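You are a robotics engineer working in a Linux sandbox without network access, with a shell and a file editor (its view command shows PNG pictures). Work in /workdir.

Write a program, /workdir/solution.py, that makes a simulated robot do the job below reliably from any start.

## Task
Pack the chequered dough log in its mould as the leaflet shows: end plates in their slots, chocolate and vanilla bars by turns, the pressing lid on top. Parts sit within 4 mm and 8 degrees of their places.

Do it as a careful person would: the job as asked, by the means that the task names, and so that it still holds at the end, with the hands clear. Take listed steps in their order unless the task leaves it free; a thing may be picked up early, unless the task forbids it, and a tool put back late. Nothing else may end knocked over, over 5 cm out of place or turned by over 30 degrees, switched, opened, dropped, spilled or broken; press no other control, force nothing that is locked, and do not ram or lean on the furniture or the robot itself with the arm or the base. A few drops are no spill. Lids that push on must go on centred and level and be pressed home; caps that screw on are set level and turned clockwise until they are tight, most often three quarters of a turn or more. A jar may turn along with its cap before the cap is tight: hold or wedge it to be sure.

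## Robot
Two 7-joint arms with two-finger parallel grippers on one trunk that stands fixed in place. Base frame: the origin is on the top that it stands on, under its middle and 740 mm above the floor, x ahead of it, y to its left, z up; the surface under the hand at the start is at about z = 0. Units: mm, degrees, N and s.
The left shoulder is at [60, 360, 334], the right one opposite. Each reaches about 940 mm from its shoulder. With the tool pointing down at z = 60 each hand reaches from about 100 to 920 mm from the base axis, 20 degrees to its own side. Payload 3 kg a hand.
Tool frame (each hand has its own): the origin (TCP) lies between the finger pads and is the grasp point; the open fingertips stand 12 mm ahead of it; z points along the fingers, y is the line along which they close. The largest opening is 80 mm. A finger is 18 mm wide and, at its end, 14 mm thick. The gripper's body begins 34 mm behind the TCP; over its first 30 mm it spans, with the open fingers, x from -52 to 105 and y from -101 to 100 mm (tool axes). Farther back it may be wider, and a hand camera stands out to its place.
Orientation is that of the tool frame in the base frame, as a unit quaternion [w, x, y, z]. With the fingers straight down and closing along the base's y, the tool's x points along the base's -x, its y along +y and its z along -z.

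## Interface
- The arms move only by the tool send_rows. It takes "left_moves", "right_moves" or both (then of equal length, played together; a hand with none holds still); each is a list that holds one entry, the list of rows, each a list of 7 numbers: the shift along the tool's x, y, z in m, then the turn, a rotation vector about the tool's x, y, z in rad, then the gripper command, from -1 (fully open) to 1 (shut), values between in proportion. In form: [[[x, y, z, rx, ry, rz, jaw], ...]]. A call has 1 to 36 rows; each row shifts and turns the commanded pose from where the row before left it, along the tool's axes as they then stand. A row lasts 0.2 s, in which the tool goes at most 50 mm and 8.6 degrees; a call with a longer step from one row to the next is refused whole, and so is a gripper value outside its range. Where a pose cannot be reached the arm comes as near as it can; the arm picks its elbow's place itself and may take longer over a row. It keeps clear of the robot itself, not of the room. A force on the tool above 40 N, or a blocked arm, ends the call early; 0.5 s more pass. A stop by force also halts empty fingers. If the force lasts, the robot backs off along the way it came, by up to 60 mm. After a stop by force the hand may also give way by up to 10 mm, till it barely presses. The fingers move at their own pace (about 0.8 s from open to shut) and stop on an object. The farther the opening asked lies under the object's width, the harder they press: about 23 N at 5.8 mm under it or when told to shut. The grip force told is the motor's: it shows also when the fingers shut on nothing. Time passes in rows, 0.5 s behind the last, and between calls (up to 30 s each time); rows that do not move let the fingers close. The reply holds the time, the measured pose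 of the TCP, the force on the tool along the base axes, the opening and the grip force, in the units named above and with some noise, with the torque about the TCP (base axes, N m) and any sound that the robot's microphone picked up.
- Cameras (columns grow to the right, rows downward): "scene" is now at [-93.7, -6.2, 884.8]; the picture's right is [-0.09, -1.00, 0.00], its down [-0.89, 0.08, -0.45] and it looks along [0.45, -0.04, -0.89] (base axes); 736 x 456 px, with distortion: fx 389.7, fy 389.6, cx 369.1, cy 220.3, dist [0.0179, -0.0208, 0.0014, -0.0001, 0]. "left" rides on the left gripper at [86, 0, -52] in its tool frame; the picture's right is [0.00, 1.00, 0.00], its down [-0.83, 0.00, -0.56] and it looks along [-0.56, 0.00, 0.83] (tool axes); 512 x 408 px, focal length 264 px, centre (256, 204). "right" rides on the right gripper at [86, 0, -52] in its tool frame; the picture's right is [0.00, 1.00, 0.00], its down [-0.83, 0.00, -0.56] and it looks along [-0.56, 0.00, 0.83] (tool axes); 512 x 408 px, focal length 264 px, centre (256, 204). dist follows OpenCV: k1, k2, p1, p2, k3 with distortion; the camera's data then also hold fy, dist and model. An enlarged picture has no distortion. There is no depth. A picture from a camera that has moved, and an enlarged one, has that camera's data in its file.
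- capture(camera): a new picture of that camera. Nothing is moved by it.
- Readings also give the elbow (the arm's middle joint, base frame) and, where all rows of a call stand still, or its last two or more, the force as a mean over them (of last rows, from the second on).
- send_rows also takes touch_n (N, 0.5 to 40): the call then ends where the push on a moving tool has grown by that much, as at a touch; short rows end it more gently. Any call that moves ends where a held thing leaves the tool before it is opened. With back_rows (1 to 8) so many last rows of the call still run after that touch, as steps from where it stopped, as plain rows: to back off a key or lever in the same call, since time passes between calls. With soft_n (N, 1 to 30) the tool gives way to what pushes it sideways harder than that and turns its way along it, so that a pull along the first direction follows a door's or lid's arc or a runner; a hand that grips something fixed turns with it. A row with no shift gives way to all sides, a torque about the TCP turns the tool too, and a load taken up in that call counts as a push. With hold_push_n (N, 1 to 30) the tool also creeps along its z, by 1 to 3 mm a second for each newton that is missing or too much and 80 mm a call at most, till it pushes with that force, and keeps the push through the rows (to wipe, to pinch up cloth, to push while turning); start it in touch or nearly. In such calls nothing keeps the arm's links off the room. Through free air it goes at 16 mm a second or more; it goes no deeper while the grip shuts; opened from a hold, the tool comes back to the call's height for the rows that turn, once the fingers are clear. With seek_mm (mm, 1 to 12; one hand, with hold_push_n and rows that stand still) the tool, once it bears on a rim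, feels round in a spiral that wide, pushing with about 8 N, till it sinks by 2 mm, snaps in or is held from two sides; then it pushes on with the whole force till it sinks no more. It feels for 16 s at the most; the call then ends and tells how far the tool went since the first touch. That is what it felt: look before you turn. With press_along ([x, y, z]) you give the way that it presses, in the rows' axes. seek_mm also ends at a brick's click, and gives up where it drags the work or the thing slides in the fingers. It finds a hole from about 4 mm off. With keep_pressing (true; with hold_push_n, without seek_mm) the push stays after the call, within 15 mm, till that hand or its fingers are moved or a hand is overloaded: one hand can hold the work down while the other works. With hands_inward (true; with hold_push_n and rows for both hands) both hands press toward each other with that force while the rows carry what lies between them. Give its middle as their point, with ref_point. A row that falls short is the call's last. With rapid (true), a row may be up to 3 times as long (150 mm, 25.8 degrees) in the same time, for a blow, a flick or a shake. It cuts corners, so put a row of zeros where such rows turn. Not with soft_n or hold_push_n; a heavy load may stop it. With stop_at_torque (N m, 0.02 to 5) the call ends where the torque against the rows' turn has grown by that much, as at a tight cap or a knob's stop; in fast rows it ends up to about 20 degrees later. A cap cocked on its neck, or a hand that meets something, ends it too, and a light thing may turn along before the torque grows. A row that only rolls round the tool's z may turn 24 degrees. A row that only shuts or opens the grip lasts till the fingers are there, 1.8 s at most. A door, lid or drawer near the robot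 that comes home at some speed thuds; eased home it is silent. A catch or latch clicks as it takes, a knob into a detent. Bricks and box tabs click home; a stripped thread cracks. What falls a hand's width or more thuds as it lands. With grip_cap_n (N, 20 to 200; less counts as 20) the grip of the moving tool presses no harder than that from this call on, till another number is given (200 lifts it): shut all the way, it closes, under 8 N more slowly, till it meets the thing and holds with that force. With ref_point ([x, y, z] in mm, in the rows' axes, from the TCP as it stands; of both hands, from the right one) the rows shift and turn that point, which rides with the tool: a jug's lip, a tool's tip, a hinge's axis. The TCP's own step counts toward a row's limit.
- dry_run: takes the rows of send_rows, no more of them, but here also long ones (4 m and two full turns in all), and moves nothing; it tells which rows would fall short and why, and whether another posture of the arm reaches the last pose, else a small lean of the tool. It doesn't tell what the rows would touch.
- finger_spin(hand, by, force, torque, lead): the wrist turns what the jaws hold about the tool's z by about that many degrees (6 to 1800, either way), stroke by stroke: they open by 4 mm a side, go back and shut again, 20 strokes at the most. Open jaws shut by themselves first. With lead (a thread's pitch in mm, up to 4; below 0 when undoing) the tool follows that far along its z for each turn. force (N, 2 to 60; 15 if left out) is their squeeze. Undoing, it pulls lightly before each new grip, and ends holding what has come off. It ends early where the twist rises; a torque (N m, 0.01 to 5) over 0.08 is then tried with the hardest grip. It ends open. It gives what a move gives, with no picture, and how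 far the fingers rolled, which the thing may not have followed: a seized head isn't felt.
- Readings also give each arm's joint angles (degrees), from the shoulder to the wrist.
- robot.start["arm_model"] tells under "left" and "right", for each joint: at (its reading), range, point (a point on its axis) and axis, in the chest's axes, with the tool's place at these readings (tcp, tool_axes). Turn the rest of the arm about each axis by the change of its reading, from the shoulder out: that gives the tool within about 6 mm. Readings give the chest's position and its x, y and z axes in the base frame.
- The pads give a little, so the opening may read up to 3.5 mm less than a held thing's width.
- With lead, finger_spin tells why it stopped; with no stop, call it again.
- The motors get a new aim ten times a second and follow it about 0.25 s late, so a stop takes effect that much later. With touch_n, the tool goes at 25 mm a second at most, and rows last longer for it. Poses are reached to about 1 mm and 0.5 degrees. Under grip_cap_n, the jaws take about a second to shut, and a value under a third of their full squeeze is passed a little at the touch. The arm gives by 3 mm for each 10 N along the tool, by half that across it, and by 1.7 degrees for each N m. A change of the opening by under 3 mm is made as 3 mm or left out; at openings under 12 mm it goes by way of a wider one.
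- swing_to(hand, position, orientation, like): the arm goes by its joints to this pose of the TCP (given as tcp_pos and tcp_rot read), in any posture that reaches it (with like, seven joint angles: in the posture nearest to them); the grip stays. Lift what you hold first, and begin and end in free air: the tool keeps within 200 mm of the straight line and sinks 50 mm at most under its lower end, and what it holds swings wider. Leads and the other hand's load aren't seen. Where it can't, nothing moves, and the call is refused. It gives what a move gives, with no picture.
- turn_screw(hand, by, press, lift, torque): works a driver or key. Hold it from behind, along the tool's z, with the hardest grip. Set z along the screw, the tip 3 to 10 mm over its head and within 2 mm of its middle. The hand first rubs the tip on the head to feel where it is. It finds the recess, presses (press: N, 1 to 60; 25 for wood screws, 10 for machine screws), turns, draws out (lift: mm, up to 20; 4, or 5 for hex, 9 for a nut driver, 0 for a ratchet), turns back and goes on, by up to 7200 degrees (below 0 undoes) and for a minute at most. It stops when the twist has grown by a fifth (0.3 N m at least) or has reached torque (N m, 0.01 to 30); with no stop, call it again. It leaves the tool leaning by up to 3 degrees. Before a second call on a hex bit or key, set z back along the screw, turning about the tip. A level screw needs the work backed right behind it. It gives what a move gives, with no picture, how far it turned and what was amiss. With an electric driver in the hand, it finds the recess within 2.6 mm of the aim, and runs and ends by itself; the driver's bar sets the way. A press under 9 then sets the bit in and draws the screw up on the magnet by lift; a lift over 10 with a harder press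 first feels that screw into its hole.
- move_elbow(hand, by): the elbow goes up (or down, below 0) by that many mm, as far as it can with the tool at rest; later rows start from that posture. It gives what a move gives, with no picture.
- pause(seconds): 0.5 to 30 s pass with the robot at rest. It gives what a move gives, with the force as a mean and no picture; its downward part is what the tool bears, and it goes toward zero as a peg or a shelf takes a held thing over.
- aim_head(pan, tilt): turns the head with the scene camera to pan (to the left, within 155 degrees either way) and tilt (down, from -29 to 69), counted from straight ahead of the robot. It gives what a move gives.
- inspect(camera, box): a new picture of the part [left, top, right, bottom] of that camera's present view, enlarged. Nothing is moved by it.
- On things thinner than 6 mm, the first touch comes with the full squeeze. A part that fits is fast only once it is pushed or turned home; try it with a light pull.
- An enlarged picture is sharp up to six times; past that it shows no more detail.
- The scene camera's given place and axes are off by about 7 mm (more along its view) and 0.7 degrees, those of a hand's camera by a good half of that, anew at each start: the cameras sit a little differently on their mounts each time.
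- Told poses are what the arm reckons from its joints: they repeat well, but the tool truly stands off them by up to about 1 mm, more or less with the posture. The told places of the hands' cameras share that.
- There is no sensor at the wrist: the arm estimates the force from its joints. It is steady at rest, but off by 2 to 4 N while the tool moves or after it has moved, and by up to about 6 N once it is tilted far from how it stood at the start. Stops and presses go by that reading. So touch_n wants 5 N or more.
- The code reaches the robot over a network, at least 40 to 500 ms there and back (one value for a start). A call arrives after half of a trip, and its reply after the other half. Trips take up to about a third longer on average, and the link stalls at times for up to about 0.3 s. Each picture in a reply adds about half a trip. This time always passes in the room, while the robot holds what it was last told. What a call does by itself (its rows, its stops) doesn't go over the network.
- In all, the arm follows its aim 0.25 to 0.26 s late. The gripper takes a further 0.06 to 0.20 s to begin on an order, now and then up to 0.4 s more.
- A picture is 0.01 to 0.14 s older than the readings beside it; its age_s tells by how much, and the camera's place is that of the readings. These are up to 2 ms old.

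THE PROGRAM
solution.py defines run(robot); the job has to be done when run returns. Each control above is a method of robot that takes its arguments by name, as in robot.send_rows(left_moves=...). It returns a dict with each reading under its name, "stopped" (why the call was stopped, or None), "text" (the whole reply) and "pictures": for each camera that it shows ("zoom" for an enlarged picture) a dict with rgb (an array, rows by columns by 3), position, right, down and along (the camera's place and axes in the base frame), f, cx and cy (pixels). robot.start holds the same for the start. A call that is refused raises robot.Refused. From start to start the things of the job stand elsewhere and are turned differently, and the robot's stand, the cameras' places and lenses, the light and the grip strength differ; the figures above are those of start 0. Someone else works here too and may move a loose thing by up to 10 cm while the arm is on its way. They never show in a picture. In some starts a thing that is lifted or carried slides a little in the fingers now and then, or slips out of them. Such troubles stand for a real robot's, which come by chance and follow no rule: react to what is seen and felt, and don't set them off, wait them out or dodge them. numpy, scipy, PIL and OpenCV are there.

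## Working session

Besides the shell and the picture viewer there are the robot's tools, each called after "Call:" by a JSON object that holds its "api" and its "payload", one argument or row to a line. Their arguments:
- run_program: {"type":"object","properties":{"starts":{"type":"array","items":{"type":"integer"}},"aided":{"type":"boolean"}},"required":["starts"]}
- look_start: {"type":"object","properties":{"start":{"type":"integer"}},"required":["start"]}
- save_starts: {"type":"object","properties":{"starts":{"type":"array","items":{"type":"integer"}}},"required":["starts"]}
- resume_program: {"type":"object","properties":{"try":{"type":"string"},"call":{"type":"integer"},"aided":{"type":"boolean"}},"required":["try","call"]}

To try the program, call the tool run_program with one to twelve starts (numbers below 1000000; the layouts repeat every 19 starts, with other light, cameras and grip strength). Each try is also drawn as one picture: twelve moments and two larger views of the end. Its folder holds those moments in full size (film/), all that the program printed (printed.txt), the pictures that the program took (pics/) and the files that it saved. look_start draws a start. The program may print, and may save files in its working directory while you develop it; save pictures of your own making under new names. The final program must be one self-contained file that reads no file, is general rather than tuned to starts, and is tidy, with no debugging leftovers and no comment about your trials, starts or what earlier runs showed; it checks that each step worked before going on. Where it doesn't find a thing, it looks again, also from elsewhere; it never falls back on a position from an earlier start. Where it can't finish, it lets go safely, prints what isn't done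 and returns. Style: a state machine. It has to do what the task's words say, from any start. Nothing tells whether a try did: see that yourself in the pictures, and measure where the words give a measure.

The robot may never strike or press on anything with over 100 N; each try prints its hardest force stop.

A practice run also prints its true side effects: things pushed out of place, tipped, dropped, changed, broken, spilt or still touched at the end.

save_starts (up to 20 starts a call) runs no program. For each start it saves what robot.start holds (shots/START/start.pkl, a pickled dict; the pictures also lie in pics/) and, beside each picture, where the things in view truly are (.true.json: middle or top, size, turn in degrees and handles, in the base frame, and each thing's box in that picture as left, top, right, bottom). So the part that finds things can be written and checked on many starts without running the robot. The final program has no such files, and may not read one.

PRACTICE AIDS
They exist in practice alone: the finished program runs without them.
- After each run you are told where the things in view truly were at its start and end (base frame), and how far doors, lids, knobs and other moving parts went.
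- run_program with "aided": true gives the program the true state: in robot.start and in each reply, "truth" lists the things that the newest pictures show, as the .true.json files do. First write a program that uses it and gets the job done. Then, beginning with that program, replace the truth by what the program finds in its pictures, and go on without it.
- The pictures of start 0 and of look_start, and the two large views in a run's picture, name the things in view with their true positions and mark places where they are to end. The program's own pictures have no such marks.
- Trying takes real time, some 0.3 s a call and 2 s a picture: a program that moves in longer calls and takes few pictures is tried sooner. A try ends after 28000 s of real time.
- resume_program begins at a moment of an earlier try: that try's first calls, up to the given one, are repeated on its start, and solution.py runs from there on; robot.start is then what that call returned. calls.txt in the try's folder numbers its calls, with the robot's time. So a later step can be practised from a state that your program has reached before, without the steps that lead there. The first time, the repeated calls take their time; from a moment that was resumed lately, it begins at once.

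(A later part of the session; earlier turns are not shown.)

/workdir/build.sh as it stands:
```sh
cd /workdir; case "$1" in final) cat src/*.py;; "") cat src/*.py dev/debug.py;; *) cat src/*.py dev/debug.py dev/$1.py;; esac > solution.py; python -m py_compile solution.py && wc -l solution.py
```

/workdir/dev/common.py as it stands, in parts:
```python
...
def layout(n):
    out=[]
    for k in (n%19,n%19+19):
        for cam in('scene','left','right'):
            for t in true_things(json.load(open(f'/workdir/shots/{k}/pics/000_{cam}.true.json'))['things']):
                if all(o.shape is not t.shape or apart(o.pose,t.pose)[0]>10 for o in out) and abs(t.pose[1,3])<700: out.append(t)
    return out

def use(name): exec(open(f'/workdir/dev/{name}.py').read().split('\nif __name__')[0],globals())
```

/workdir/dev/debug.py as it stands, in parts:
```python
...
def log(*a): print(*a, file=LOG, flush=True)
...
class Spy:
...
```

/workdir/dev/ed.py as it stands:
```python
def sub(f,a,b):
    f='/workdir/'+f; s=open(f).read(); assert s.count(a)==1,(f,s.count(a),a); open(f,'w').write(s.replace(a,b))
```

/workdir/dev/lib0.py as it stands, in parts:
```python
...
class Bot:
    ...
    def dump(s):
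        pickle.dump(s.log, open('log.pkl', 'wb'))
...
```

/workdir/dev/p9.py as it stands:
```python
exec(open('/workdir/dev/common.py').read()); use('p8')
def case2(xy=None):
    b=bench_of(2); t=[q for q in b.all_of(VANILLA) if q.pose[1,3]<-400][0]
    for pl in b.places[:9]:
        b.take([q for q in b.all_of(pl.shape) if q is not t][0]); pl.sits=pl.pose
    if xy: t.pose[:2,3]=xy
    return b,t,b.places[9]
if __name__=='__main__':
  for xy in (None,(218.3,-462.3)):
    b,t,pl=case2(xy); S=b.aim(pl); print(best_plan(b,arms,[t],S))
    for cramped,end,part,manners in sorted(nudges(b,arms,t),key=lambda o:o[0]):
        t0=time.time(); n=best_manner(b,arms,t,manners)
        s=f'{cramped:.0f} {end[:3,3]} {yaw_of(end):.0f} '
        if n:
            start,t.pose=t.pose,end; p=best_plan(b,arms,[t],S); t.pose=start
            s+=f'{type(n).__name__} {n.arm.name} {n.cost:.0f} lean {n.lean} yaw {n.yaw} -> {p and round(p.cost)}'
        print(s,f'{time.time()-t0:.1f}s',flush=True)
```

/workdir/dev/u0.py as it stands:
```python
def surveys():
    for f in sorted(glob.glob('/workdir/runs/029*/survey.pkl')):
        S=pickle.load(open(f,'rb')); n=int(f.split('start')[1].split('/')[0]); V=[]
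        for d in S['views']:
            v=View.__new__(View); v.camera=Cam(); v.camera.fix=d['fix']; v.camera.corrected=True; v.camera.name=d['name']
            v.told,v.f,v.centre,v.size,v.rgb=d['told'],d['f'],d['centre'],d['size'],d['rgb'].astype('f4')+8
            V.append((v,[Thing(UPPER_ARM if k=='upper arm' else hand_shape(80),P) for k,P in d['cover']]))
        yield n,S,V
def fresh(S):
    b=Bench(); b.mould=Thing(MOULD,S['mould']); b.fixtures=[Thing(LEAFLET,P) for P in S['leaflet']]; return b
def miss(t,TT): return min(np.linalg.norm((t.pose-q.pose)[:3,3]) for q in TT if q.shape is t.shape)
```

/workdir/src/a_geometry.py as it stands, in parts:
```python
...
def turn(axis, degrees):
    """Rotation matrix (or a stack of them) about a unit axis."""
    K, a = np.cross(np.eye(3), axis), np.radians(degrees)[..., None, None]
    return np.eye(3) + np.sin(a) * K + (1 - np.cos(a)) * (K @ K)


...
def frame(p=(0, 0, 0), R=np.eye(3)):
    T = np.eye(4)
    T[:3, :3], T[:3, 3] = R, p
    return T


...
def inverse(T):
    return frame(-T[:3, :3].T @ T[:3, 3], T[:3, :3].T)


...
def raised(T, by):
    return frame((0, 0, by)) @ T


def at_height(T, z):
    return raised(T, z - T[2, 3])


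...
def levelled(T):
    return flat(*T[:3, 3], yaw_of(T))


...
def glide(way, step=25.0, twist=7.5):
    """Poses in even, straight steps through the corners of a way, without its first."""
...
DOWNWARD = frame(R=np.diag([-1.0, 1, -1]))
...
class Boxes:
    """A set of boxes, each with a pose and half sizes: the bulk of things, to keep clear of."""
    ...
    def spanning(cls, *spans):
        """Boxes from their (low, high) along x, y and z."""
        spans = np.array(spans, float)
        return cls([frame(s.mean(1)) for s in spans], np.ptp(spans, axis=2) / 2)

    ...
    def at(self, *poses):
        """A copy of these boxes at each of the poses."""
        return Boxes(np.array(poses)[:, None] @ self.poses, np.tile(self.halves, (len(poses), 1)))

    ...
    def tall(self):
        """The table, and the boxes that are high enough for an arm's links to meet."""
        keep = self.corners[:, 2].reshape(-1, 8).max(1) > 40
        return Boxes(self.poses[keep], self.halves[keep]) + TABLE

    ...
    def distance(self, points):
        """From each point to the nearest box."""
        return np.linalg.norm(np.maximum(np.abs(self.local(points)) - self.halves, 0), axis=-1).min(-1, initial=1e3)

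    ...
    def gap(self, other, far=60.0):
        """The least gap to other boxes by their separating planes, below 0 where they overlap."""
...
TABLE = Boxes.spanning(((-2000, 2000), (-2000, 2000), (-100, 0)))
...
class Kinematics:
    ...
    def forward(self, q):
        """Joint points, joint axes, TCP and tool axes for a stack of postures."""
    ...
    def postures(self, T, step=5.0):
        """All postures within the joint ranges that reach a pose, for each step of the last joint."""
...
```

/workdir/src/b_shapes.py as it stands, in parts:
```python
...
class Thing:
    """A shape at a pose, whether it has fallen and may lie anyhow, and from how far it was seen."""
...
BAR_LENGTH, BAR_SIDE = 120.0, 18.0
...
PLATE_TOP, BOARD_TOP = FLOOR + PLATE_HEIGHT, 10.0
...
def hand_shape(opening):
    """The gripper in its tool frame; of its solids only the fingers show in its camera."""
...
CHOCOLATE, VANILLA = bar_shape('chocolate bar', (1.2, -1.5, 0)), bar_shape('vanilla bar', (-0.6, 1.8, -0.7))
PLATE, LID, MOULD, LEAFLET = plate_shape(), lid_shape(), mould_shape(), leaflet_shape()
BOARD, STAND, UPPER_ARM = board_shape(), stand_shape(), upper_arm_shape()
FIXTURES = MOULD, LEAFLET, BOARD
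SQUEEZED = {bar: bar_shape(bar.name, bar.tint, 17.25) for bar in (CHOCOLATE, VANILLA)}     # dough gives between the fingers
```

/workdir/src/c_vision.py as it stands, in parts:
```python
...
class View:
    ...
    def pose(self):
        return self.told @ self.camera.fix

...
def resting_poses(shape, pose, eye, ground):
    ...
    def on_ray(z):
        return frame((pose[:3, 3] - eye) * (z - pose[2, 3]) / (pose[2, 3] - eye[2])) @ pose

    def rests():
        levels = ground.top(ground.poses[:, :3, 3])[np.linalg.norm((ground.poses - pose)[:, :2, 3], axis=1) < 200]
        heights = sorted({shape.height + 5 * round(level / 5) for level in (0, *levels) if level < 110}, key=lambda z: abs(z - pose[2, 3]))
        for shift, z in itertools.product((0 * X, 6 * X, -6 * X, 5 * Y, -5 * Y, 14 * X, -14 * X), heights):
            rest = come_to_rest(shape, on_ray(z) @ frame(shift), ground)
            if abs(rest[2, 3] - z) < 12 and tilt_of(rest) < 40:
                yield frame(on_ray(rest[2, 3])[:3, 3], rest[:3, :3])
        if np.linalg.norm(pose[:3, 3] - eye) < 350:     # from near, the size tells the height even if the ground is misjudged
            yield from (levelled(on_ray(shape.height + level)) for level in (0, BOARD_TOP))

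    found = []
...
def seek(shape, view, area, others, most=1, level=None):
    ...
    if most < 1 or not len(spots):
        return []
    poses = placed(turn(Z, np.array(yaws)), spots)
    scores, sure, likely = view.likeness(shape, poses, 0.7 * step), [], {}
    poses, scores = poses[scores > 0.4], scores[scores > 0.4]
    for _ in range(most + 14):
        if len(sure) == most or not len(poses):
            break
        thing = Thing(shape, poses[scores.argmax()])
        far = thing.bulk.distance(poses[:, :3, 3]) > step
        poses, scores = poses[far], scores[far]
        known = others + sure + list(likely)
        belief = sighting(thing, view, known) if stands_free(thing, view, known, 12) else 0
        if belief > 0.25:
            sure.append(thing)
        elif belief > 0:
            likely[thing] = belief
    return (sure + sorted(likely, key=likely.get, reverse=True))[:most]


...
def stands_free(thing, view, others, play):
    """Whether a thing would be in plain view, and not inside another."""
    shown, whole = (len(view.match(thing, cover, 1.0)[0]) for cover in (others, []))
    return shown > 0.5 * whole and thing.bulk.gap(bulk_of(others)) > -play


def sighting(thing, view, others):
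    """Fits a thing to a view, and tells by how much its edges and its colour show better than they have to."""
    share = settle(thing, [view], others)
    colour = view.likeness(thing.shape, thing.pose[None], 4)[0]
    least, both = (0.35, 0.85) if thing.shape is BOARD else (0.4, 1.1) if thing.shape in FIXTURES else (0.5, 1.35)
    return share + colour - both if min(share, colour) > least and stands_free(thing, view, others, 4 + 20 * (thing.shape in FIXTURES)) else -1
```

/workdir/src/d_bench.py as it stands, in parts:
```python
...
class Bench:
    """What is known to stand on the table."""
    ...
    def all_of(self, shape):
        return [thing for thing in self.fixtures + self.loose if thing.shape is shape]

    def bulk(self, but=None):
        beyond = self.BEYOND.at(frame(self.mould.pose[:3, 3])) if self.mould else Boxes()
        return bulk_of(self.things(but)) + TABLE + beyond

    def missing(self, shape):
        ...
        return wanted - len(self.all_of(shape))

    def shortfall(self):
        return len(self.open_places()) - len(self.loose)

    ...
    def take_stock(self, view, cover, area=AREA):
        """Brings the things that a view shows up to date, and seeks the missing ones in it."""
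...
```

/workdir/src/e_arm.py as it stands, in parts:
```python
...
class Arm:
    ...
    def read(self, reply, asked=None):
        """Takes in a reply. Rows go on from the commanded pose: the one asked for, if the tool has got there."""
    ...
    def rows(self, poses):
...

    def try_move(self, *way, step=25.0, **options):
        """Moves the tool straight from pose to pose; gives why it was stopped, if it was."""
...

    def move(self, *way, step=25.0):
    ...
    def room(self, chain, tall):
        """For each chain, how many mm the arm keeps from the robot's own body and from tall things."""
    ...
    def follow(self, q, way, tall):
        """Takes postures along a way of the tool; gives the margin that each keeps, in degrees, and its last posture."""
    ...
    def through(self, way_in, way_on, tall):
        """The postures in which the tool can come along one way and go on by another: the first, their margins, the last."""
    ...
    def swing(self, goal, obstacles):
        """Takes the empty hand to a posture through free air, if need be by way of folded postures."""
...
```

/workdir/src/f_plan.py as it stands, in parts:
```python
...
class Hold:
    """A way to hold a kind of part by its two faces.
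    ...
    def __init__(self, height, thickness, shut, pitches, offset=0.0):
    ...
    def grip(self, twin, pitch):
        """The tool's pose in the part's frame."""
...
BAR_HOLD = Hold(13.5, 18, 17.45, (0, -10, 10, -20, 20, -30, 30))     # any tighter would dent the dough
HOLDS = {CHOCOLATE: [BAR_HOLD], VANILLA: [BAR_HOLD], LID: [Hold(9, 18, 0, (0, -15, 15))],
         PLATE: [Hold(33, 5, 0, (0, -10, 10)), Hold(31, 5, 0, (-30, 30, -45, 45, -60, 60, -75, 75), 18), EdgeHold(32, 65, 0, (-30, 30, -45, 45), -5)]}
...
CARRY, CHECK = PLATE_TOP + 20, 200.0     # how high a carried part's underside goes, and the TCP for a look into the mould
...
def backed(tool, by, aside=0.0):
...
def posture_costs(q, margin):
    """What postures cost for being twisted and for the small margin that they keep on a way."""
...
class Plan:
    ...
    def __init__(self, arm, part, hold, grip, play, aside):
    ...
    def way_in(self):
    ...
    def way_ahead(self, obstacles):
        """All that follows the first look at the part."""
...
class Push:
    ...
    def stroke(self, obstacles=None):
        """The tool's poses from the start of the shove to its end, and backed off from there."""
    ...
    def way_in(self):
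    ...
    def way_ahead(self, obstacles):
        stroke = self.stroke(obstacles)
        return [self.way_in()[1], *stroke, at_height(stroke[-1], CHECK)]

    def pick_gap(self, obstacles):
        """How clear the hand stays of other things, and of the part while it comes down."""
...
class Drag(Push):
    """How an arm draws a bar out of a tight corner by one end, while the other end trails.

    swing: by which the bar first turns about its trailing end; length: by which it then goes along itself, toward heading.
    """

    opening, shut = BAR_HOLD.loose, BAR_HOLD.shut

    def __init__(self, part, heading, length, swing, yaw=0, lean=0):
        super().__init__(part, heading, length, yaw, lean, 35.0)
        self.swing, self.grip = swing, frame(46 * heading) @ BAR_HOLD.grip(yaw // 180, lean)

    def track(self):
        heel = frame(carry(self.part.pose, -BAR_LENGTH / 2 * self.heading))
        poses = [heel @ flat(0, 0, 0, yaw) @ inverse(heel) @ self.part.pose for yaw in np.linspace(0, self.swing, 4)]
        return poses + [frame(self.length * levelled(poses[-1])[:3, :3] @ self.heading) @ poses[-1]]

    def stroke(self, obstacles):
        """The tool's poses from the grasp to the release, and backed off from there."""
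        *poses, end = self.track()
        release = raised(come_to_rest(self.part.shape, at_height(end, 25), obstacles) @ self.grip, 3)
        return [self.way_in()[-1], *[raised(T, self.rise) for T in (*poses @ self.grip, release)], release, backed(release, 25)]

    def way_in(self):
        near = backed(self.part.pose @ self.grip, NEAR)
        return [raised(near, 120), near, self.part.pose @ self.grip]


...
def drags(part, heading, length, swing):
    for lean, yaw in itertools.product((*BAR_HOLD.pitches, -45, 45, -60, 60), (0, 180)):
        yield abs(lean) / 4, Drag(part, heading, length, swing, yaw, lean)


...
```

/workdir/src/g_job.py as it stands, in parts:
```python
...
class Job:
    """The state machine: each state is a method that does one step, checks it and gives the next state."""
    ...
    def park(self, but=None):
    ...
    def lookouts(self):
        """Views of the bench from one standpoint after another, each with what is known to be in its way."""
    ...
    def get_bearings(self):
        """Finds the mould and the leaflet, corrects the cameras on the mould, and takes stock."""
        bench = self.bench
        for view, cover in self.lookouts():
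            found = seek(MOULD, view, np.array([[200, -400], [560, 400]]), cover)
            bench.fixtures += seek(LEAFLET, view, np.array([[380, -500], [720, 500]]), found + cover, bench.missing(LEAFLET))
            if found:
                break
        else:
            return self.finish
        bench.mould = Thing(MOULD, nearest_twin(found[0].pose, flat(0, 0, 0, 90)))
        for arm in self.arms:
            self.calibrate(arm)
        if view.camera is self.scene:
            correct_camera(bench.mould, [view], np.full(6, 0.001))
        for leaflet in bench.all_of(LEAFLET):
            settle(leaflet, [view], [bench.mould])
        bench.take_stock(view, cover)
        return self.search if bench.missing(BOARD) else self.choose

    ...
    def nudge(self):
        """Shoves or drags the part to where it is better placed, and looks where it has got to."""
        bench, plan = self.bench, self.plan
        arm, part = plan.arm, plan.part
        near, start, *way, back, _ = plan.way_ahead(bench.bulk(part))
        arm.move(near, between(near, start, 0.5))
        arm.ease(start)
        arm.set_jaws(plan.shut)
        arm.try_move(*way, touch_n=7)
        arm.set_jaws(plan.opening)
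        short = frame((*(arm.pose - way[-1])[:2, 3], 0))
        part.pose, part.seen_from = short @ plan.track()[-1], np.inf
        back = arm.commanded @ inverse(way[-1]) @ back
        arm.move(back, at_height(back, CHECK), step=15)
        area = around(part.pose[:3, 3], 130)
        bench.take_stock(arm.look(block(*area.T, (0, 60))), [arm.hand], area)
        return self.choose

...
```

```bash
cd /workdir; python - <<'E'
exec(open('dev/ed.py').read())
sub('src/c_vision.py',"""            yield from (levelled(on_ray(shape.height + level)) for level in (0, BOARD_TOP))
""","""            poses = [levelled(on_ray(shape.height + level)) for level in (0, BOARD_TOP)]
            yield from (rest for rest in poses if shape.bulk.at(rest).gap(ground) > -7)
""")
sub('src/c_vision.py',"""        thing = Thing(shape, poses[scores.argmax()])
        far = thing.bulk.distance(poses[:, :3, 3]) > step
        poses, scores = poses[far], scores[far]
        known = others + sure + list(likely)
        belief = sighting(thing, view, known) if stands_free(thing, view, known, 12) else 0
""","""        thing = Thing(shape, poses[scores.argmax()])
        far, height = thing.bulk.distance(poses[:, :3, 3]) > step, thing.pose[2, 3]
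        poses, scores = poses[far], scores[far]
        known = others + sure + list(likely)
        belief = sighting(thing, view, known) if stands_free(thing, view, known, 12) else 0
        belief -= max(thing.pose[2, 3] - height - 10, 0) / 25     # one thing seldom lies on another
""")
sub('src/c_vision.py',"""    return share + colour - both if min(share, colour) > least and stands_free(thing, view, others, 4 + 20 * (thing.shape in FIXTURES)) else -1
""","""    belief = share + colour - both if min(share, colour) > least else -1
    if thing.shape in (CHOCOLATE, VANILLA):     # close beside its like, a bar's colour doesn't stand out
        belief = max(belief, 3 * (share - 0.92))
    return belief if stands_free(thing, view, others, 4 + 20 * (thing.shape in FIXTURES)) else -1
""")
sub('src/g_job.py',"""        for view, cover in self.lookouts():
            bench.take_stock(view, cover)
            for shape in [shape for shape in (PLATE, VANILLA, CHOCOLATE) if bench.missing(shape) > 0]:
""","""        for count, (view, cover) in enumerate(self.lookouts()):
            bench.take_stock(view, cover)
            for shape in [shape for shape in [PLATE] + [VANILLA, CHOCOLATE] * (count > 1) if bench.missing(shape) > 0]:
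""")
E
cat > dev/u3.py <<'E'
exec(open('/workdir/dev/common.py').read()); use('u0')
for j,(n,S,V) in enumerate(surveys()):
    if j%2!=int(sys.argv[1]): continue
    TT=layout(n); b=fresh(S); out=[]; t0=time.time()
    for k,(v,cover) in enumerate(V):
        b.take_stock(v,cover)
        out.append(f'v{k}: b{b.missing(BOARD)} short {b.shortfall()} '+' '.join(f'{t.shape.name[:3]}{miss(t,TT):.0f}' for t in b.loose+b.all_of(BOARD) if miss(t,TT)>6))
        if not b.shortfall() and not b.missing(BOARD): break
    print(n,*out,f'{time.time()-t0:.0f}s',sep=' | ',flush=True)
E
export OMP_NUM_THREADS=1 OPENBLAS_NUM_THREADS=1; python dev/u3.py 0 & python dev/u3.py 1; wait
```

```text
19 | v0: b0 short 0  | 20s
21 | v0: b0 short 2  | v1: b0 short 1  | v2: b0 short 0  | 45s
22 | v0: b0 short 1  | v1: b0 short 0  | 31s
24 | v0: b0 short 0 boa6 | 26s
26 | v0: b0 short 0  | 21s
28 | v0: b0 short 0  | 20s
31 | v0: b0 short 1  | v1: b0 short 0  | 23s
30 | v0: b0 short 2  | v1: b0 short 1  | v2: b0 short 0  | 43s
33 | v0: b0 short 1  | v1: b0 short 0  | 31s
34 | v0: b0 short 1  | v1: b0 short 1  | v2: b0 short 0  | 36s
35 | v0: b0 short 0  | 27s
37 | v0: b0 short 2  | v1: b0 short 1  | v2: b0 short 0  | 36s
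```

```bash
cd /workdir; python - <<'E'
exec(open('dev/ed.py').read())
sub('src/f_plan.py',"""        stroke = self.stroke(obstacles)
        return [self.way_in()[1], *stroke, at_height(stroke[-1], CHECK)]
""","""        stroke = self.stroke(obstacles)
        clear = raised(stroke[-1], 30)
        return [self.way_in()[1], *stroke, clear, backed(clear, 140)]
""")
sub('src/f_plan.py',"""    opening, shut = BAR_HOLD.loose, BAR_HOLD.shut
""","""    HOLD = Hold(10, BAR_SIDE, BAR_HOLD.shut, (*BAR_HOLD.pitches, -45, 45, -60, 60))
    opening, shut = HOLD.loose, HOLD.shut
""")
sub('src/f_plan.py',"frame(46 * heading) @ BAR_HOLD.grip(yaw // 180, lean)","frame(46 * heading) @ self.HOLD.grip(yaw // 180, lean)")
sub('src/f_plan.py',"itertools.product((*BAR_HOLD.pitches, -45, 45, -60, 60), (0, 180)):","itertools.product(Drag.HOLD.pitches, (0, 180)):")
sub('src/g_job.py',"near, start, *way, back, _ = plan.way_ahead(bench.bulk(part))","near, start, *way, back, clear, far = plan.way_ahead(bench.bulk(part))")
sub('src/g_job.py',"""        back = arm.commanded @ inverse(way[-1]) @ back
        arm.move(back, at_height(back, CHECK), step=15)
""","""        arm.move(*arm.commanded @ inverse(way[-1]) @ [back, clear], step=12)
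        arm.try_move(short @ far)
""")
E
cat > dev/only.py <<'E'

_choose = Job.choose
def choose(self):
    b = self.bench
    if len(b.places) > 1 and not b.shortfall():
        t = min((q for q in b.loose if q.shape in SQUEEZED), key=lambda q: min(np.linalg.norm((q.pose[:3, 3] - a.shoulder)[:2]) for a in self.arms))
        b.fixtures += [q for q in b.loose if q is not t and q.shape not in SQUEEZED or q.shape is not t.shape]
        b.loose = [t]; b.places = [b.places[2]]; b.places[0].shape = t.shape
        Bench.all_of = lambda s, shape: [q for q in (s.loose if shape in HOLDS else s.fixtures) if q.shape is shape]
        b.fixtures += [q for q in ALL if q is not t and q not in b.fixtures]
    return _choose(self)
ALL = []
def choose2(self):
    if len(self.bench.places) > 1: ALL[:] = self.bench.loose
    return choose(self)
choose2.__name__ = 'choose'; Job.choose = choose2
E
export OMP_NUM_THREADS=1 OPENBLAS_NUM_THREADS=1; python dev/p9.py | grep -n "Drag\|Push\|None"; sh build.sh only
```

```text
1:None
8:40 [ 222. -523.    9.] -90 Push right 42 lean [-42.  -0.  -0.] yaw -90 -> None 2.2s
10:41 [ 271. -397.   19.] -35 Drag right 33 lean 30 yaw 0 -> 39 1.6s
12:44 [ 222. -493.    9.] -90 Push left 30 lean [-12.  -0.  -0.] yaw -90 -> None 1.9s
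13:44 [ 252. -415.   19.] -60 Drag right 33 lean 30 yaw 0 -> 33 1.6s
15:47 [ 222. -463.    9.] -90 Push left 22 lean [-25.  -0.  -0.] yaw -90 -> None 1.4s
19:64 [ 182. -423.    9.] -90 Push right 48 lean [ -0. -42.  -0.] yaw 0 -> None 2.2s
35:None
42:41 [ 218. -502.    9.] -90 Push left 34 lean [-12.  -0.  -0.] yaw -90 -> None 2.5s
50:59 [ 178. -462.    9.] -90 Push right 36 lean [ -0. -42.  -0.] yaw 0 -> None 2.5s
52:69 [ 148. -462.    9.] -90 Push right 48 lean [ -0. -42.  -0.] yaw 0 -> None 2.9s
55:75 [ 218. -422.    9.] -90 Push right 31 lean [42.  0.  0.] yaw 0 -> None 1.4s
61:79 [ 218. -392.    9.] -90 Push right 31 lean [42.  0.  0.] yaw 0 -> None 1.4s
63:81 [ 218. -362.    9.] -90 Push right 46 lean [42.  0.  0.] yaw 0 -> None 1.8s
1830 solution.py
```

Call:
{"api": "run_program", "payload": {
  "starts": [2],
  "aided": true
}}

```text
start 2: the program ran to its end; ended at 237 s after 104 calls; force stops 0; side effects: none; picture: runs/030_start2/film.png
truly, at the start (base frame, mm): chocolate dough bar middle [270.0, 112.0, 9.0], turned -176.0 degrees; vanilla dough bar middle [222.0, -207.0, 19.0], turned -166.0 degrees; chocolate dough bar middle [304.0, 244.0, 19.0], turned -84.0 degrees; vanilla dough bar middle [289.0, -280.0, 19.0], turned 3.0 degrees; chocolate dough bar middle [353.0, 249.0, 19.0], turned -84.0 degrees; vanilla dough bar middle [291.0, -334.0, 19.0], turned 3.0 degrees; chocolate dough bar middle [384.0, 270.0, 19.0], turned -84.0 degrees; vanilla dough bar middle [222.0, -423.0, 9.0], turned -90.0 degrees; chocolate dough bar middle [462.0, 260.0, 19.0], turned -84.0 degrees; end plate middle [402.0, -357.0, 51.0], turned -87.0 degrees; end plate middle [462.0, -354.0, 51.0], turned -87.0 degrees; pressing lid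 middle [400.0, -227.0, 28.0], turned 95.0 degrees; leaflet middle [639.0, -43.0, 133.0], turned -96.0 degrees; mould parts board middle [360.0, -304.0, 12.0], turned -87.0 degrees; log mould middle [370.0, -50.0, 43.0], turned -90.0 degrees; dough bar board middle [353.0, 249.0, 5.0], turned -84.0 degrees
truly, at the end (base frame, mm): chocolate dough bar middle [270.0, 112.0, 9.0], turned -176.0 degrees; vanilla dough bar middle [222.0, -207.0, 19.0], turned -166.0 degrees; chocolate dough bar middle [304.0, 244.0, 19.0], turned -84.0 degrees; vanilla dough bar middle [289.0, -280.0, 19.0], turned 3.0 degrees; chocolate dough bar middle [353.0, 249.0, 19.0], turned -84.0 degrees; vanilla dough bar middle [291.0, -334.0, 19.0], turned 3.0 degrees; chocolate dough bar middle [384.0, 270.0, 19.0], turned -84.0 degrees; vanilla dough bar middle [388.0, -50.0, 29.0], turned -90.0 degrees; chocolate dough bar middle [462.0, 260.0, 19.0], turned -84.0 degrees; end plate middle [402.0, -357.0, 51.0], turned -87.0 degrees; end plate middle [462.0, -354.0, 51.0], turned -87.0 degrees; pressing lid middle [400.0, -227.0, 28.0], turned 95.0 degrees
the log is packed
```

```bash
cd /workdir; sed -n '50,200p' runs/030_start2/log.txt | cut -c1-200 | head -70
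```

```text
   v37 settle pressing lid 0.65 at [297.3 241.1  41.4] moved [ -3.8  12.6  13.4 -26.9  -0.9  -3.4] err [-102.7  468.1   13.4] 1.9 tilt 26.9/0  
   v37 settle pressing lid 0.46 at [352.2 248.9  28. ] moved [-6.1  4.1 -0.   0.  -0.  -0.3] err [-47.8 475.9  -0. ] 14.7 tilt 0.0/0  
   v37 settle pressing lid 0.41 at [ 315.4 -285.9   27.9] moved [-3.1  0.8  0.   0.   0.  -7.3] err [-84.6 -58.9  -0.1] -52.3 tilt 0.0/0  
   v37 settle pressing lid 0.39 at [ 253.1 -286.3   50.3] moved [ 8.3  7.5 22.4 17.9 10.1  4.6] err [-146.9  -59.3   22.3] 61.2 tilt 20.5/0  
   v37 settle pressing lid 0.34 at [ 361.2 -294.5   43. ] moved [-2.3  0.  15.1  8.3 12.3  1.3] err [-38.8 -67.5  15. ] -52.8 tilt 14.9/0  
   v37 settle pressing lid 0.36 at [406.7 272.8  28. ] moved [-0.9  1.5 -0.  -0.1  0.  -9.1] err [  6.7 499.8   0. ] -4.1 tilt 0.1/0  
   #40 swing right [ -2. -42.  27. 154.  20.  67. 101.] off 0.2
   v44 fit board 0.83 at [ 360.5 -305.2   -0.1] moved [-0.1  0.1 -0.  -0.  -0.  -0.4] err [  0.5  -1.2 -12.1] -0.7 tilt 0.0/0  
   v44 fit board 0.00 at [355.7 249.7   0. ] moved [0. 0. 0. 0. 0. 0.] err [ -4.3 553.7 -12. ] 3.2 tilt 0.0/0  
   v44 settle end plate 0.96 at [ 462.1 -355.1   50.9] moved [-0.7  0.  -0.   0.  -0.  -0.3] err [ 0.1 -1.1 -0.1] -0.6 tilt 0.0/0  
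   v44 settle end plate 0.91 at [ 402.7 -362.6   50.9] moved [-4.1  0.5 -0.  -0.2  0.  -0.9] err [ 0.7 -5.6 -0.1] -1.0 tilt 0.2/0  
   v44 settle vanilla bar 1.00 at [ 222.2 -206.3   18.2] moved [ 1.2  0.3 -0.7 -1.1  0.3 -0.3] err [ 0.2  0.7 -0.8] -0.7 tilt 9.1/9  
   v44 settle vanilla bar 1.00 at [ 288.6 -279.5   18.9] moved [ 1.   0.5 -0.   0.  -0.  -0.1] err [-0.4  0.5 -0.1] -0.7 tilt 0.0/0  
   v44 settle vanilla bar 1.00 at [ 291.  -333.3   18.9] moved [ 0.8  0.6  0.  -0.  -0.  -0.3] err [-0.   0.7 -0.1] -0.7 tilt 0.0/0  
   v44 settle vanilla bar 0.95 at [ 221.7 -421.3    9. ] moved [ 6.8 -3.4 -0.  -0.  -0.   2.1] err [-0.3  1.7 -0. ] 0.1 tilt 0.0/0  
   v44 settle pressing lid 0.52 at [ 293.  -291.5   45.9] moved [ 2.  10.5 18.  -0.2 -0.   2.5] err [-107.   -64.5   17.9] 87.5 tilt 0.2/0  
   v44 settle pressing lid 0.93 at [ 400.6 -227.1   27.9] moved [-6.2 -0.5 -0.   0.1  0.  -5.4] err [ 0.6 -0.1 -0.1] -0.4 tilt 0.1/0  
choose #44 t=111 cpu=73 end plate 1
   plan right [ 221.7 -421.3    9. ] cost 35 Drag [ 251.6 -413.2    9.     0.    -0.   120.1] 180 30 35.0
approach #44 t=111 cpu=93 bar 1 of layer 1
   #50 swing right [  57.   93. -104.  165.   66.  124.  -23.] off 3.6
   #51 r to [ 221.5 -489.7  178.8] off [0.1 0.  0.1] [ 0.  -0.2 -0. ] F [-0.1, 1.4, -1.2] w 0.0 20.0
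   #52 r to [ 221.6 -489.7  178.9] off [0.1 0.  0.1] [ 0.  -0.1 -0. ] F [-0.1, 1.4, -1.3] w 27.9 0.1
   v53 settle vanilla bar 1.00 at [ 221.1 -421.8    9. ] moved [-0.5  0.5 -0.   0.   0.  -0.1] err [-0.9  1.2 -0. ] 0.0 tilt 0.0/0  
   v53 fit board 0.93 at [ 360.9 -303.6   -0.1] moved [ 1.6 -0.5  0.   0.   0.   0.1]   
   v53 fit board 0.00 at [355.7 249.7   0. ] moved [0. 0. 0. 0. 0. 0.]   
   dry every row is in reach
close_in #54 t=155 cpu=93 bar 1 of layer 1
   #55 r to [ 221.2 -490.3   59.5] off [0.1 0.4 0.2] [ 0.3 -0.1  0.2] F [-1.1, 0.2, 1.1] w 27.9 0.2
   v56 settle vanilla bar 1.00 at [ 221.4 -422.     9. ] moved [-0.2 -0.3  0.  -0.   0.   0.1] err [-0.6  1.  -0. ] 0.1 tilt 0.0/0  
   dry every row is in reach
nudge #57 t=158 cpu=93 bar 1 of layer 1
   #58 r to [ 221.5 -479.3   40. ] off [-0.3  0.3  0.2] [ 0.1  0.4 -0. ] F [-1.0, -0.1, 0.2] w 27.9 0.1
   #59 r to [ 221.5 -468.    20.5] off [-0.1  0.2  0.7] [ 0.   0.3 -0.1] F [-1.5, -0.7, 1.8] w 27.9 0.0
   #60 r to [ 221.4 -468.    20.7] off [-0.3  0.1  0.5] [ 0.  -0.3 -0. ] F [-1.8, -0.5, 2.2] w 17.4 1.2
   #61 r to [ 274.4 -453.7   33.4] off [-0.2  0.3 -0.1] [-0.1  0.2 -0.1] F [-0.7, -0.5, 0.6] w 17.1 0.0
   #62 r to [ 274.4 -453.6   33.4] off [-0.1  0.2 -0.4] [-0.1  0.1 -0.1] F [-0.8, -0.4, 0.4] w 28.2 0.0
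   #63 r to [ 280.7 -464.4   84.9] off [-0.3  0.2 -0.2] [-0.1 -0.  -0. ] F [-1.7, 0.6, -1.6] w 28.2 0.0
   #64 r to [ 315.7 -524.8  206.3] off [ 0.1 -0.2  1. ] [-0.2  0.1 -0.2] F [-1.6, 0.1, -2.0] w 28.2 0.1
   v65 fit board 0.98 at [ 359.6 -303.5   -0.1] moved [ 0.2  1.3 -0.  -0.   0.  -0. ]   
   v65 fit board 0.00 at [355.7 249.7   0. ] moved [0. 0. 0. 0. 0. 0.]   
   v65 settle vanilla bar 1.00 at [ 250.6 -410.7   18.9] moved [ 2.9 -1.   9.9 -0.   0.   0.2] err [-0.4  1.3 -0.1] -0.7 tilt 0.0/0  
choose #65 t=174 cpu=94 bar 1 of layer 1
   plan left [ 250.6 -410.7   18.9] cost 25 [  0.    0.   13.5   0.    0.  180. ] 28 0
approach #65 t=174 cpu=94 bar 1 of layer 1
   #73 swing left [69. 54.  9. 52. -7. 74. 16.] off 1.3
   #74 l to [ 284.5 -389.7  222.3] off [ 0.   0.1 -0.2] [-0.2 -0.   0.1] F [1.0, -0.9, 0.4] w 0.0 20.5
   #75 l to [ 284.5 -389.7  222.2] off [ 0.   0.1 -0.1] [-0.1 -0.   0.1] F [1.0, -0.8, 0.3] w 27.9 0.3
   v76 settle vanilla bar 0.96 at [ 249.9 -411.5   19. ] moved [-0.3  1.   0.   0.   0.   0.4] err [-1.1  0.5 -0. ] -0.3 tilt 0.0/0  
   v76 fit board 0.89 at [ 358.6 -304.1   -0.1] moved [-0.6  1.  -0.   0.  -0.   0.3] err [ -1.4  -0.1 -12.1] -0.3 tilt 0.0/0  
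   v76 fit board 0.00 at [355.7 249.7   0. ] moved [0. 0. 0. 0. 0. 0.] err [ -4.3 553.7 -12. ] 3.2 tilt 0.0/0  
   dry every row is in reach
close_in #77 t=193 cpu=94 bar 1 of layer 1
   #78 l to [ 249.9 -411.5   77.5] off [-0.6  0.3  0.5] [ 0.1 -0.2  0.1] F [0.8, -1.4, 0.0] w 27.9 0.0
   v79 settle vanilla bar 1.00 at [ 250.2 -411.1   18.9] moved [ 0.1 -0.5 -0.  -0.  -0.1 -0. ] err [-0.8  0.9 -0.1] -0.3 tilt 0.1/0  
   dry every row is in reach
grasp #80 t=197 cpu=94 bar 1 of layer 1
   #81 l to [ 250.2 -411.2   56.4] off [-0.3 -0.1  0.7] [-0.1  0.4  0.2] F [-0.1, -0.7, 1.1] w 27.9 0.0
   #82 l to [ 250.2 -411.2   32.4] off [-0.6  0.2  0. ] [-0.1  0.4  0.2] F [0.4, -0.9, 1.3] w 27.9 0.1
   #83 l to [ 250.  -411.1   32.4] off [-0.2  0.2  0.2] [-0.   0.1  0.2] F [0.6, -1.0, 1.4] w 17.4 1.5
   #84 l to [ 249.6 -410.9   52.4] off [ 0.8 -0.5 -0.2] [-0.  0. -0.] F [0.4, -0.8, -2.2] w 17.4 1.0
   #85 l to [ 249.6 -410.9  144.6] off [ 0.2  0.5 -0.7] [ 0.  -0.2 -0. ] F [0.6, -1.1, -1.0] w 17.4 1.1
   v86 settle_held vanilla bar 0.99 at [ 249.6 -410.8  130.1] moved [ 0.3  0.  -1.1  0.1 -0.7  0.3] err [-1.4  1.2  0.1] -0.0 tilt 0.7/0  
bring #86 t=205 cpu=94 bar 1 of layer 1
   #87 l to [387.4 -49.  145.6] off [ 0.6  0.  -0.2] [-0.4 -0.2  0.2] F [-0.2, -2.3, -1.0] w 17.4 0.8
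   #88 l to [387.4 -49.  131.6] off [-0.3 -0.7 -0.3] [ 0.3 -0.1 -0.3] F [0.3, -0.7, 0.1] w 17.4 1.0
   v89 settle_held vanilla bar 0.99 at [388.  -49.9 116.8] moved [-0.3  0.  -0.3  0.2  0.2  0. ] err [-1.   1.1 -0.2] -0.3 tilt 0.1/0  
   v89 fit mould 0.92 at [368.8 -49.4  -0.3] moved [-0.1  0.3 -0.3  0.  -0.  -0. ] err [-1.2  0.6 -0.3] -0.0 tilt 0.0/0  
lower #89 t=212 cpu=95 bar 1 of layer 1
   #90 l to [386.  -48.8 132. ] off [ 0.4 -0.5 -0.3] [ 0.  -0.1 -0.2] F [0.8, -0.8, -0.4] w 17.4 1.0
```

```bash
cd /workdir; python - <<'E'
exec(open('dev/ed.py').read())
sub('src/f_plan.py',"Hold(10, BAR_SIDE, BAR_HOLD.shut, (*BAR_HOLD.pitches, -45, 45, -60, 60))","Hold(10, BAR_SIDE, BAR_HOLD.shut, (0, -15, 15, -30, 30, -45, 45))")
sub('src/f_plan.py',"""    def __init__(self, part, heading, length, swing, yaw=0, lean=0):
        super().__init__(part, heading, length, yaw, lean, 35.0)
        self.swing, self.grip = swing, frame(46 * heading) @ self.HOLD.grip(yaw // 180, lean)
""","""    def __init__(self, part, heading, length, swing, yaw, lean):
        super().__init__(part, heading, length, yaw, lean, 35.0)
        self.swing, self.grip = swing, frame(46 * heading, turn(X, lean[0])) @ self.HOLD.grip(yaw // 180, lean[1])
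""")
sub('src/f_plan.py',"""    for lean, yaw in itertools.product(Drag.HOLD.pitches, (0, 180)):
        yield abs(lean) / 4, Drag(part, heading, length, swing, yaw, lean)
""","""    for roll, pitch, yaw in itertools.product((0, -15, 15), Drag.HOLD.pitches, (0, 180)):
        yield abs(roll) / 2 + abs(pitch) / 4, Drag(part, heading, length, swing, yaw, (roll, pitch))
""")
E
export OMP_NUM_THREADS=1 OPENBLAS_NUM_THREADS=1; python dev/p9.py | grep -n "Drag\|Push\|None"
```

```text
1:None
8:40 [ 222. -523.    9.] -90 Push right 42 lean [-42.  -0.  -0.] yaw -90 -> None 2.1s
10:41 [ 271. -397.   19.] -35 Drag right 33 lean (0, 30) yaw 0 -> 39 2.0s
12:44 [ 222. -493.    9.] -90 Push left 30 lean [-12.  -0.  -0.] yaw -90 -> None 1.7s
13:44 [ 252. -415.   19.] -60 Drag right 33 lean (0, 30) yaw 0 -> 33 2.0s
15:47 [ 222. -463.    9.] -90 Push left 22 lean [-25.  -0.  -0.] yaw -90 -> None 1.3s
19:64 [ 182. -423.    9.] -90 Push right 48 lean [ -0. -42.  -0.] yaw 0 -> None 2.1s
35:None
42:41 [ 218. -502.    9.] -90 Push left 34 lean [-12.  -0.  -0.] yaw -90 -> None 2.4s
50:59 [ 178. -462.    9.] -90 Push right 36 lean [ -0. -42.  -0.] yaw 0 -> None 2.8s
52:69 [ 148. -462.    9.] -90 Push right 48 lean [ -0. -42.  -0.] yaw 0 -> None 2.3s
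55:75 [ 218. -422.    9.] -90 Push right 31 lean [42.  0.  0.] yaw 0 -> None 1.6s
61:79 [ 218. -392.    9.] -90 Push right 31 lean [42.  0.  0.] yaw 0 -> None 1.6s
63:81 [ 218. -362.    9.] -90 Push right 46 lean [42.  0.  0.] yaw 0 -> None 1.5s
```

```bash
cd /workdir; cat > dev/p10.py <<'E'
exec(open('/workdir/dev/common.py').read()); use('p9')
b,t,pl=case2(); ob=b.bulk(t)
for toll,n in drags(t,X,0,30):
    hand=hand_shape(28).bulk
    g1=hand.at(*glide(n.way_in()[:1]+n.way_ahead(ob),15)).gap(ob,8); g2=hand.at(*glide(n.way_in(),15)).gap(t.bulk,8)
    s=''
    for arm in arms:
        f,m,_=arm.through(n.way_in(),n.way_ahead(ob)[2:],ob.tall())
        q=arm.joints.postures(n.way_in()[-1],6)
        s+=f' {arm.name[0]}: n{len(q)} room {arm.room(arm.joints.forward(q),ob.tall()).max(initial=-99) if len(q) else -99:.0f} m{m.max(initial=-9):.0f}'
    print(n.lean,n.yaw,n.way_in()[-1][:3,3],f'{g1:.1f} {g2:.1f}',s)
E
export OMP_NUM_THREADS=1 OPENBLAS_NUM_THREADS=1; python dev/p10.py
```

```text
(0, 0) 0 [ 222. -469.   19.] 7.0 5.0  r: n30 room 3 m-9 l: n0 room -99 m-9
(0, 0) 180 [ 222. -469.   19.] 7.0 5.0  r: n32 room 3 m-9 l: n0 room -99 m-9
(0, -15) 0 [ 222. -469.   20.] 5.4 5.0  r: n43 room -18 m-9 l: n0 room -99 m-9
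(0, -15) 180 [ 222. -469.   20.] -1.1 5.0  r: n46 room 13 m-9 l: n0 room -99 m-9
(0, 15) 0 [ 222. -469.   20.] 5.4 5.0  r: n42 room 13 m-9 l: n0 room -99 m-9
(0, 15) 180 [ 222. -469.   20.] 5.4 5.0  r: n31 room -18 m-9 l: n0 room -99 m-9
(0, -30) 0 [ 222. -469.   20.] -1.3 -3.8  r: n51 room -35 m-9 l: n15 room -35 m-9
(0, -30) 180 [ 222. -469.   20.] -25.0 5.0  r: n45 room 21 m4 l: n0 room -99 m-9
(0, 30) 0 [ 222. -469.   20.] 4.9 5.0  r: n45 room 21 m5 l: n0 room -99 m-9
(0, 30) 180 [ 222. -469.   20.] 4.9 5.0  r: n45 room -35 m-9 l: n11 room -35 m-9
(0, -45) 0 [ 222. -469.   21.] -19.8 -13.7  r: n67 room -48 m-9 l: n34 room -48 m-9
(0, -45) 180 [ 222. -469.   21.] -52.2 5.0  r: n32 room 29 m9 l: n0 room -99 m-9
(0, 45) 0 [ 222. -469.   21.] -14.6 5.0  r: n32 room 29 m12 l: n0 room -99 m-9
(0, 45) 180 [ 222. -469.   21.] 5.3 -2.4  r: n67 room -48 m-9 l: n26 room -48 m-9
(-15, 0) 0 [ 225. -469.   19.] -0.2 3.0  r: n44 room 12 m-9 l: n0 room -99 m-9
(-15, 0) 180 [ 225. -469.   19.] -0.2 3.0  r: n34 room 12 m-9 l: n0 room -99 m-9
(-15, -15) 0 [ 225. -469.   19.] -1.7 3.0  r: n47 room 3 m-9 l: n0 room -99 m-9
(-15, -15) 180 [ 225. -469.   19.] -3.3 3.0  r: n41 room 21 m-9 l: n0 room -99 m-9
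(-15, 15) 0 [ 225. -469.   19.] -1.7 3.0  r: n41 room 21 m-9 l: n0 room -99 m-9
(-15, 15) 180 [ 225. -469.   19.] -1.7 3.0  r: n48 room 3 m-9 l: n0 room -99 m-9
(-15, -30) 0 [ 225. -469.   20.] -7.5 -5.6  r: n51 room -14 m-9 l: n18 room -14 m-9
(-15, -30) 180 [ 225. -469.   20.] -29.0 3.0  r: n32 room 28 m10 l: n0 room -99 m-9
(-15, 30) 0 [ 225. -469.   20.] -2.2 3.0  r: n32 room 28 m10 l: n0 room -99 m-9
(-15, 30) 180 [ 225. -469.   20.] -2.2 3.0  r: n43 room -14 m-9 l: n10 room -14 m-9
(-15, -45) 0 [ 225. -469.   21.] -25.0 -15.1  r: n50 room -28 m-9 l: n32 room -28 m-9
(-15, -45) 180 [ 225. -469.   21.] -52.2 3.0  r: n33 room 35 m16 l: n0 room -99 m-9
(-15, 45) 0 [ 225. -469.   21.] -4.2 3.0  r: n33 room 35 m16 l: n0 room -99 m-9
(-15, 45) 180 [ 225. -469.   21.] -1.8 -4.4  r: n44 room -28 m-9 l: n18 room -28 m-9
(15, 0) 0 [ 219. -469.   19.] -0.2 3.0  r: n25 room -6 m-9 l: n0 room -99 m-9
(15, 0) 180 [ 219. -469.   19.] -0.2 3.0  r: n33 room -6 m-9 l: n0 room -99 m-9
(15, -15) 0 [ 219. -469.   19.] -1.7 3.0  r: n2 room -29 m-9 l: n8 room -28 m-9
(15, -15) 180 [ 219. -469.   19.] -3.3 3.0  r: n56 room 9 m-9 l: n0 room -99 m-9
(15, 15) 0 [ 219. -469.   19.] -1.7 3.0  r: n49 room 9 m-9 l: n0 room -99 m-9
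(15, 15) 180 [ 219. -469.   19.] -1.7 3.0  r: n0 room -99 m-9 l: n8 room -28 m-9
(15, -30) 0 [ 219. -469.   20.] -2.2 -5.6  r: n26 room -48 m-9 l: n19 room -48 m-9
(15, -30) 180 [ 219. -469.   20.] -29.0 3.0  r: n38 room 18 m-9 l: n0 room -99 m-9
(15, 30) 0 [ 219. -469.   20.] -2.2 3.0  r: n40 room 18 m-9 l: n0 room -99 m-9
(15, 30) 180 [ 219. -469.   20.] -2.2 3.0  r: n26 room -48 m-9 l: n15 room -48 m-9
(15, -45) 0 [ 219. -469.   21.] -25.0 -15.1  r: n54 room -61 m-9 l: n26 room -61 m-9
(15, -45) 180 [ 219. -469.   21.] -52.2 3.0  r: n28 room 26 m6 l: n0 room -99 m-9
(15, 45) 0 [ 219. -469.   21.] -47.4 3.0  r: n35 room 26 m11 l: n0 room -99 m-9
(15, 45) 180 [ 219. -469.   21.] -1.8 -4.4  r: n50 room -61 m-9 l: n20 room -61 m-9
```

```bash
cd /workdir; python - <<'E'
exec(open('dev/ed.py').read())
sub('src/f_plan.py',"Hold(10, BAR_SIDE, BAR_HOLD.shut,","Hold(11.5, BAR_SIDE, BAR_HOLD.shut,")
sub('src/f_plan.py',"frame(46 * heading, turn(X, lean[0]))","frame(46 * heading + abs(lean[0]) / 4 * Z, turn(X, lean[0]))")
E
cat > dev/keep.py <<'E'

def run(robot):
    import re
    job = Job(Spy(robot)); job.park(); arm = job.arms[0]; out = []
    high = TABLE + Boxes.spanning(((150, 700), (-700, 700), (0, 110)))
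    for ang, yaw, lean in itertools.product((-50, -20, 10, 45), range(0, 360, 45), (0, 20)):
        d = turn(Z, ang) @ X; c = arm.shoulder * (1, 1, 0)
        R = turn(np.cross(Z, d), lean) @ turn(Z, ang + yaw) @ DOWNWARD[:3, :3]
        way = [frame(c + 300 * d + 200 * Z, R), frame(c + 300 * d + 22 * Z, R)] + [frame(c + r * d + 22 * Z, R) for r in range(290, 90, -8)]
        q = arm.joints.postures(way[0]); m = arm.follow(q, way[:2] + [way[14]], TABLE)[0] if len(q) else []
        if not len(q) or m.max() < 2: continue
        try: arm.swing(q[np.argmin(posture_costs(q, m + 3))], high)
        except Exception as e: log(ang, yaw, lean, e); continue
        t = robot.dry_run(right_moves=[arm.rows(way)])['text']
        out.append((ang, yaw, lean, arm.q, way, t)); log(ang, yaw, lean, arm.q.round(), re.sub(r'(, \d+)+', '..', t)[:200])
    pickle.dump(out, open('keep.pkl', 'wb')); job.park()
E
sh build.sh keep
```

```text
1830 solution.py
```

Call:
{"api": "run_program", "payload": {
  "starts": [2]
}}

```text
start 2: the program ran to its end; ended at 140 s after 93 calls; force stops 0; side effects: none; picture: runs/031_start2/film.png
truly, at the start (base frame, mm): chocolate dough bar middle [270.0, 112.0, 9.0], turned -176.0 degrees; vanilla dough bar middle [222.0, -207.0, 19.0], turned -166.0 degrees; chocolate dough bar middle [304.0, 244.0, 19.0], turned -84.0 degrees; vanilla dough bar middle [289.0, -280.0, 19.0], turned 3.0 degrees; chocolate dough bar middle [353.0, 249.0, 19.0], turned -84.0 degrees; vanilla dough bar middle [291.0, -334.0, 19.0], turned 3.0 degrees; chocolate dough bar middle [384.0, 270.0, 19.0], turned -84.0 degrees; vanilla dough bar middle [222.0, -423.0, 9.0], turned -90.0 degrees; chocolate dough bar middle [462.0, 260.0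, 19.0], turned -84.0 degrees; end plate middle [402.0, -357.0, 51.0], turned -87.0 degrees; end plate middle [462.0, -354.0, 51.0], turned -87.0 degrees; pressing lid middle [400.0, -227.0, 28.0], turned 95.0 degrees; leaflet middle [639.0, -43.0, 133.0], turned -96.0 degrees; mould parts board middle [360.0, -304.0, 12.0], turned -87.0 degrees; log mould middle [370.0, -50.0, 43.0], turned -90.0 degrees; dough bar board middle [353.0, 249.0, 5.0], turned -84.0 degrees
truly, at the end (base frame, mm): chocolate dough bar middle [270.0, 112.0, 9.0], turned -176.0 degrees; vanilla dough bar middle [222.0, -207.0, 19.0], turned -166.0 degrees; chocolate dough bar middle [304.0, 244.0, 19.0], turned -84.0 degrees; vanilla dough bar middle [289.0, -280.0, 19.0], turned 3.0 degrees; chocolate dough bar middle [353.0, 249.0, 19.0], turned -84.0 degrees; vanilla dough bar middle [291.0, -334.0, 19.0], turned 3.0 degrees; chocolate dough bar middle [384.0, 270.0, 19.0], turned -84.0 degrees; vanilla dough bar middle [222.0, -423.0, 9.0], turned -90.0 degrees; chocolate dough bar middle [462.0, 260.0, 19.0], turned -84.0 degrees; end plate middle [402.0, -357.0, 51.0], turned -87.0 degrees; end plate middle [462.0, -354.0, 51.0], turned -87.0 degrees; pressing lid middle [400.0, -227.0, 28.0], turned 95.0 degrees
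```

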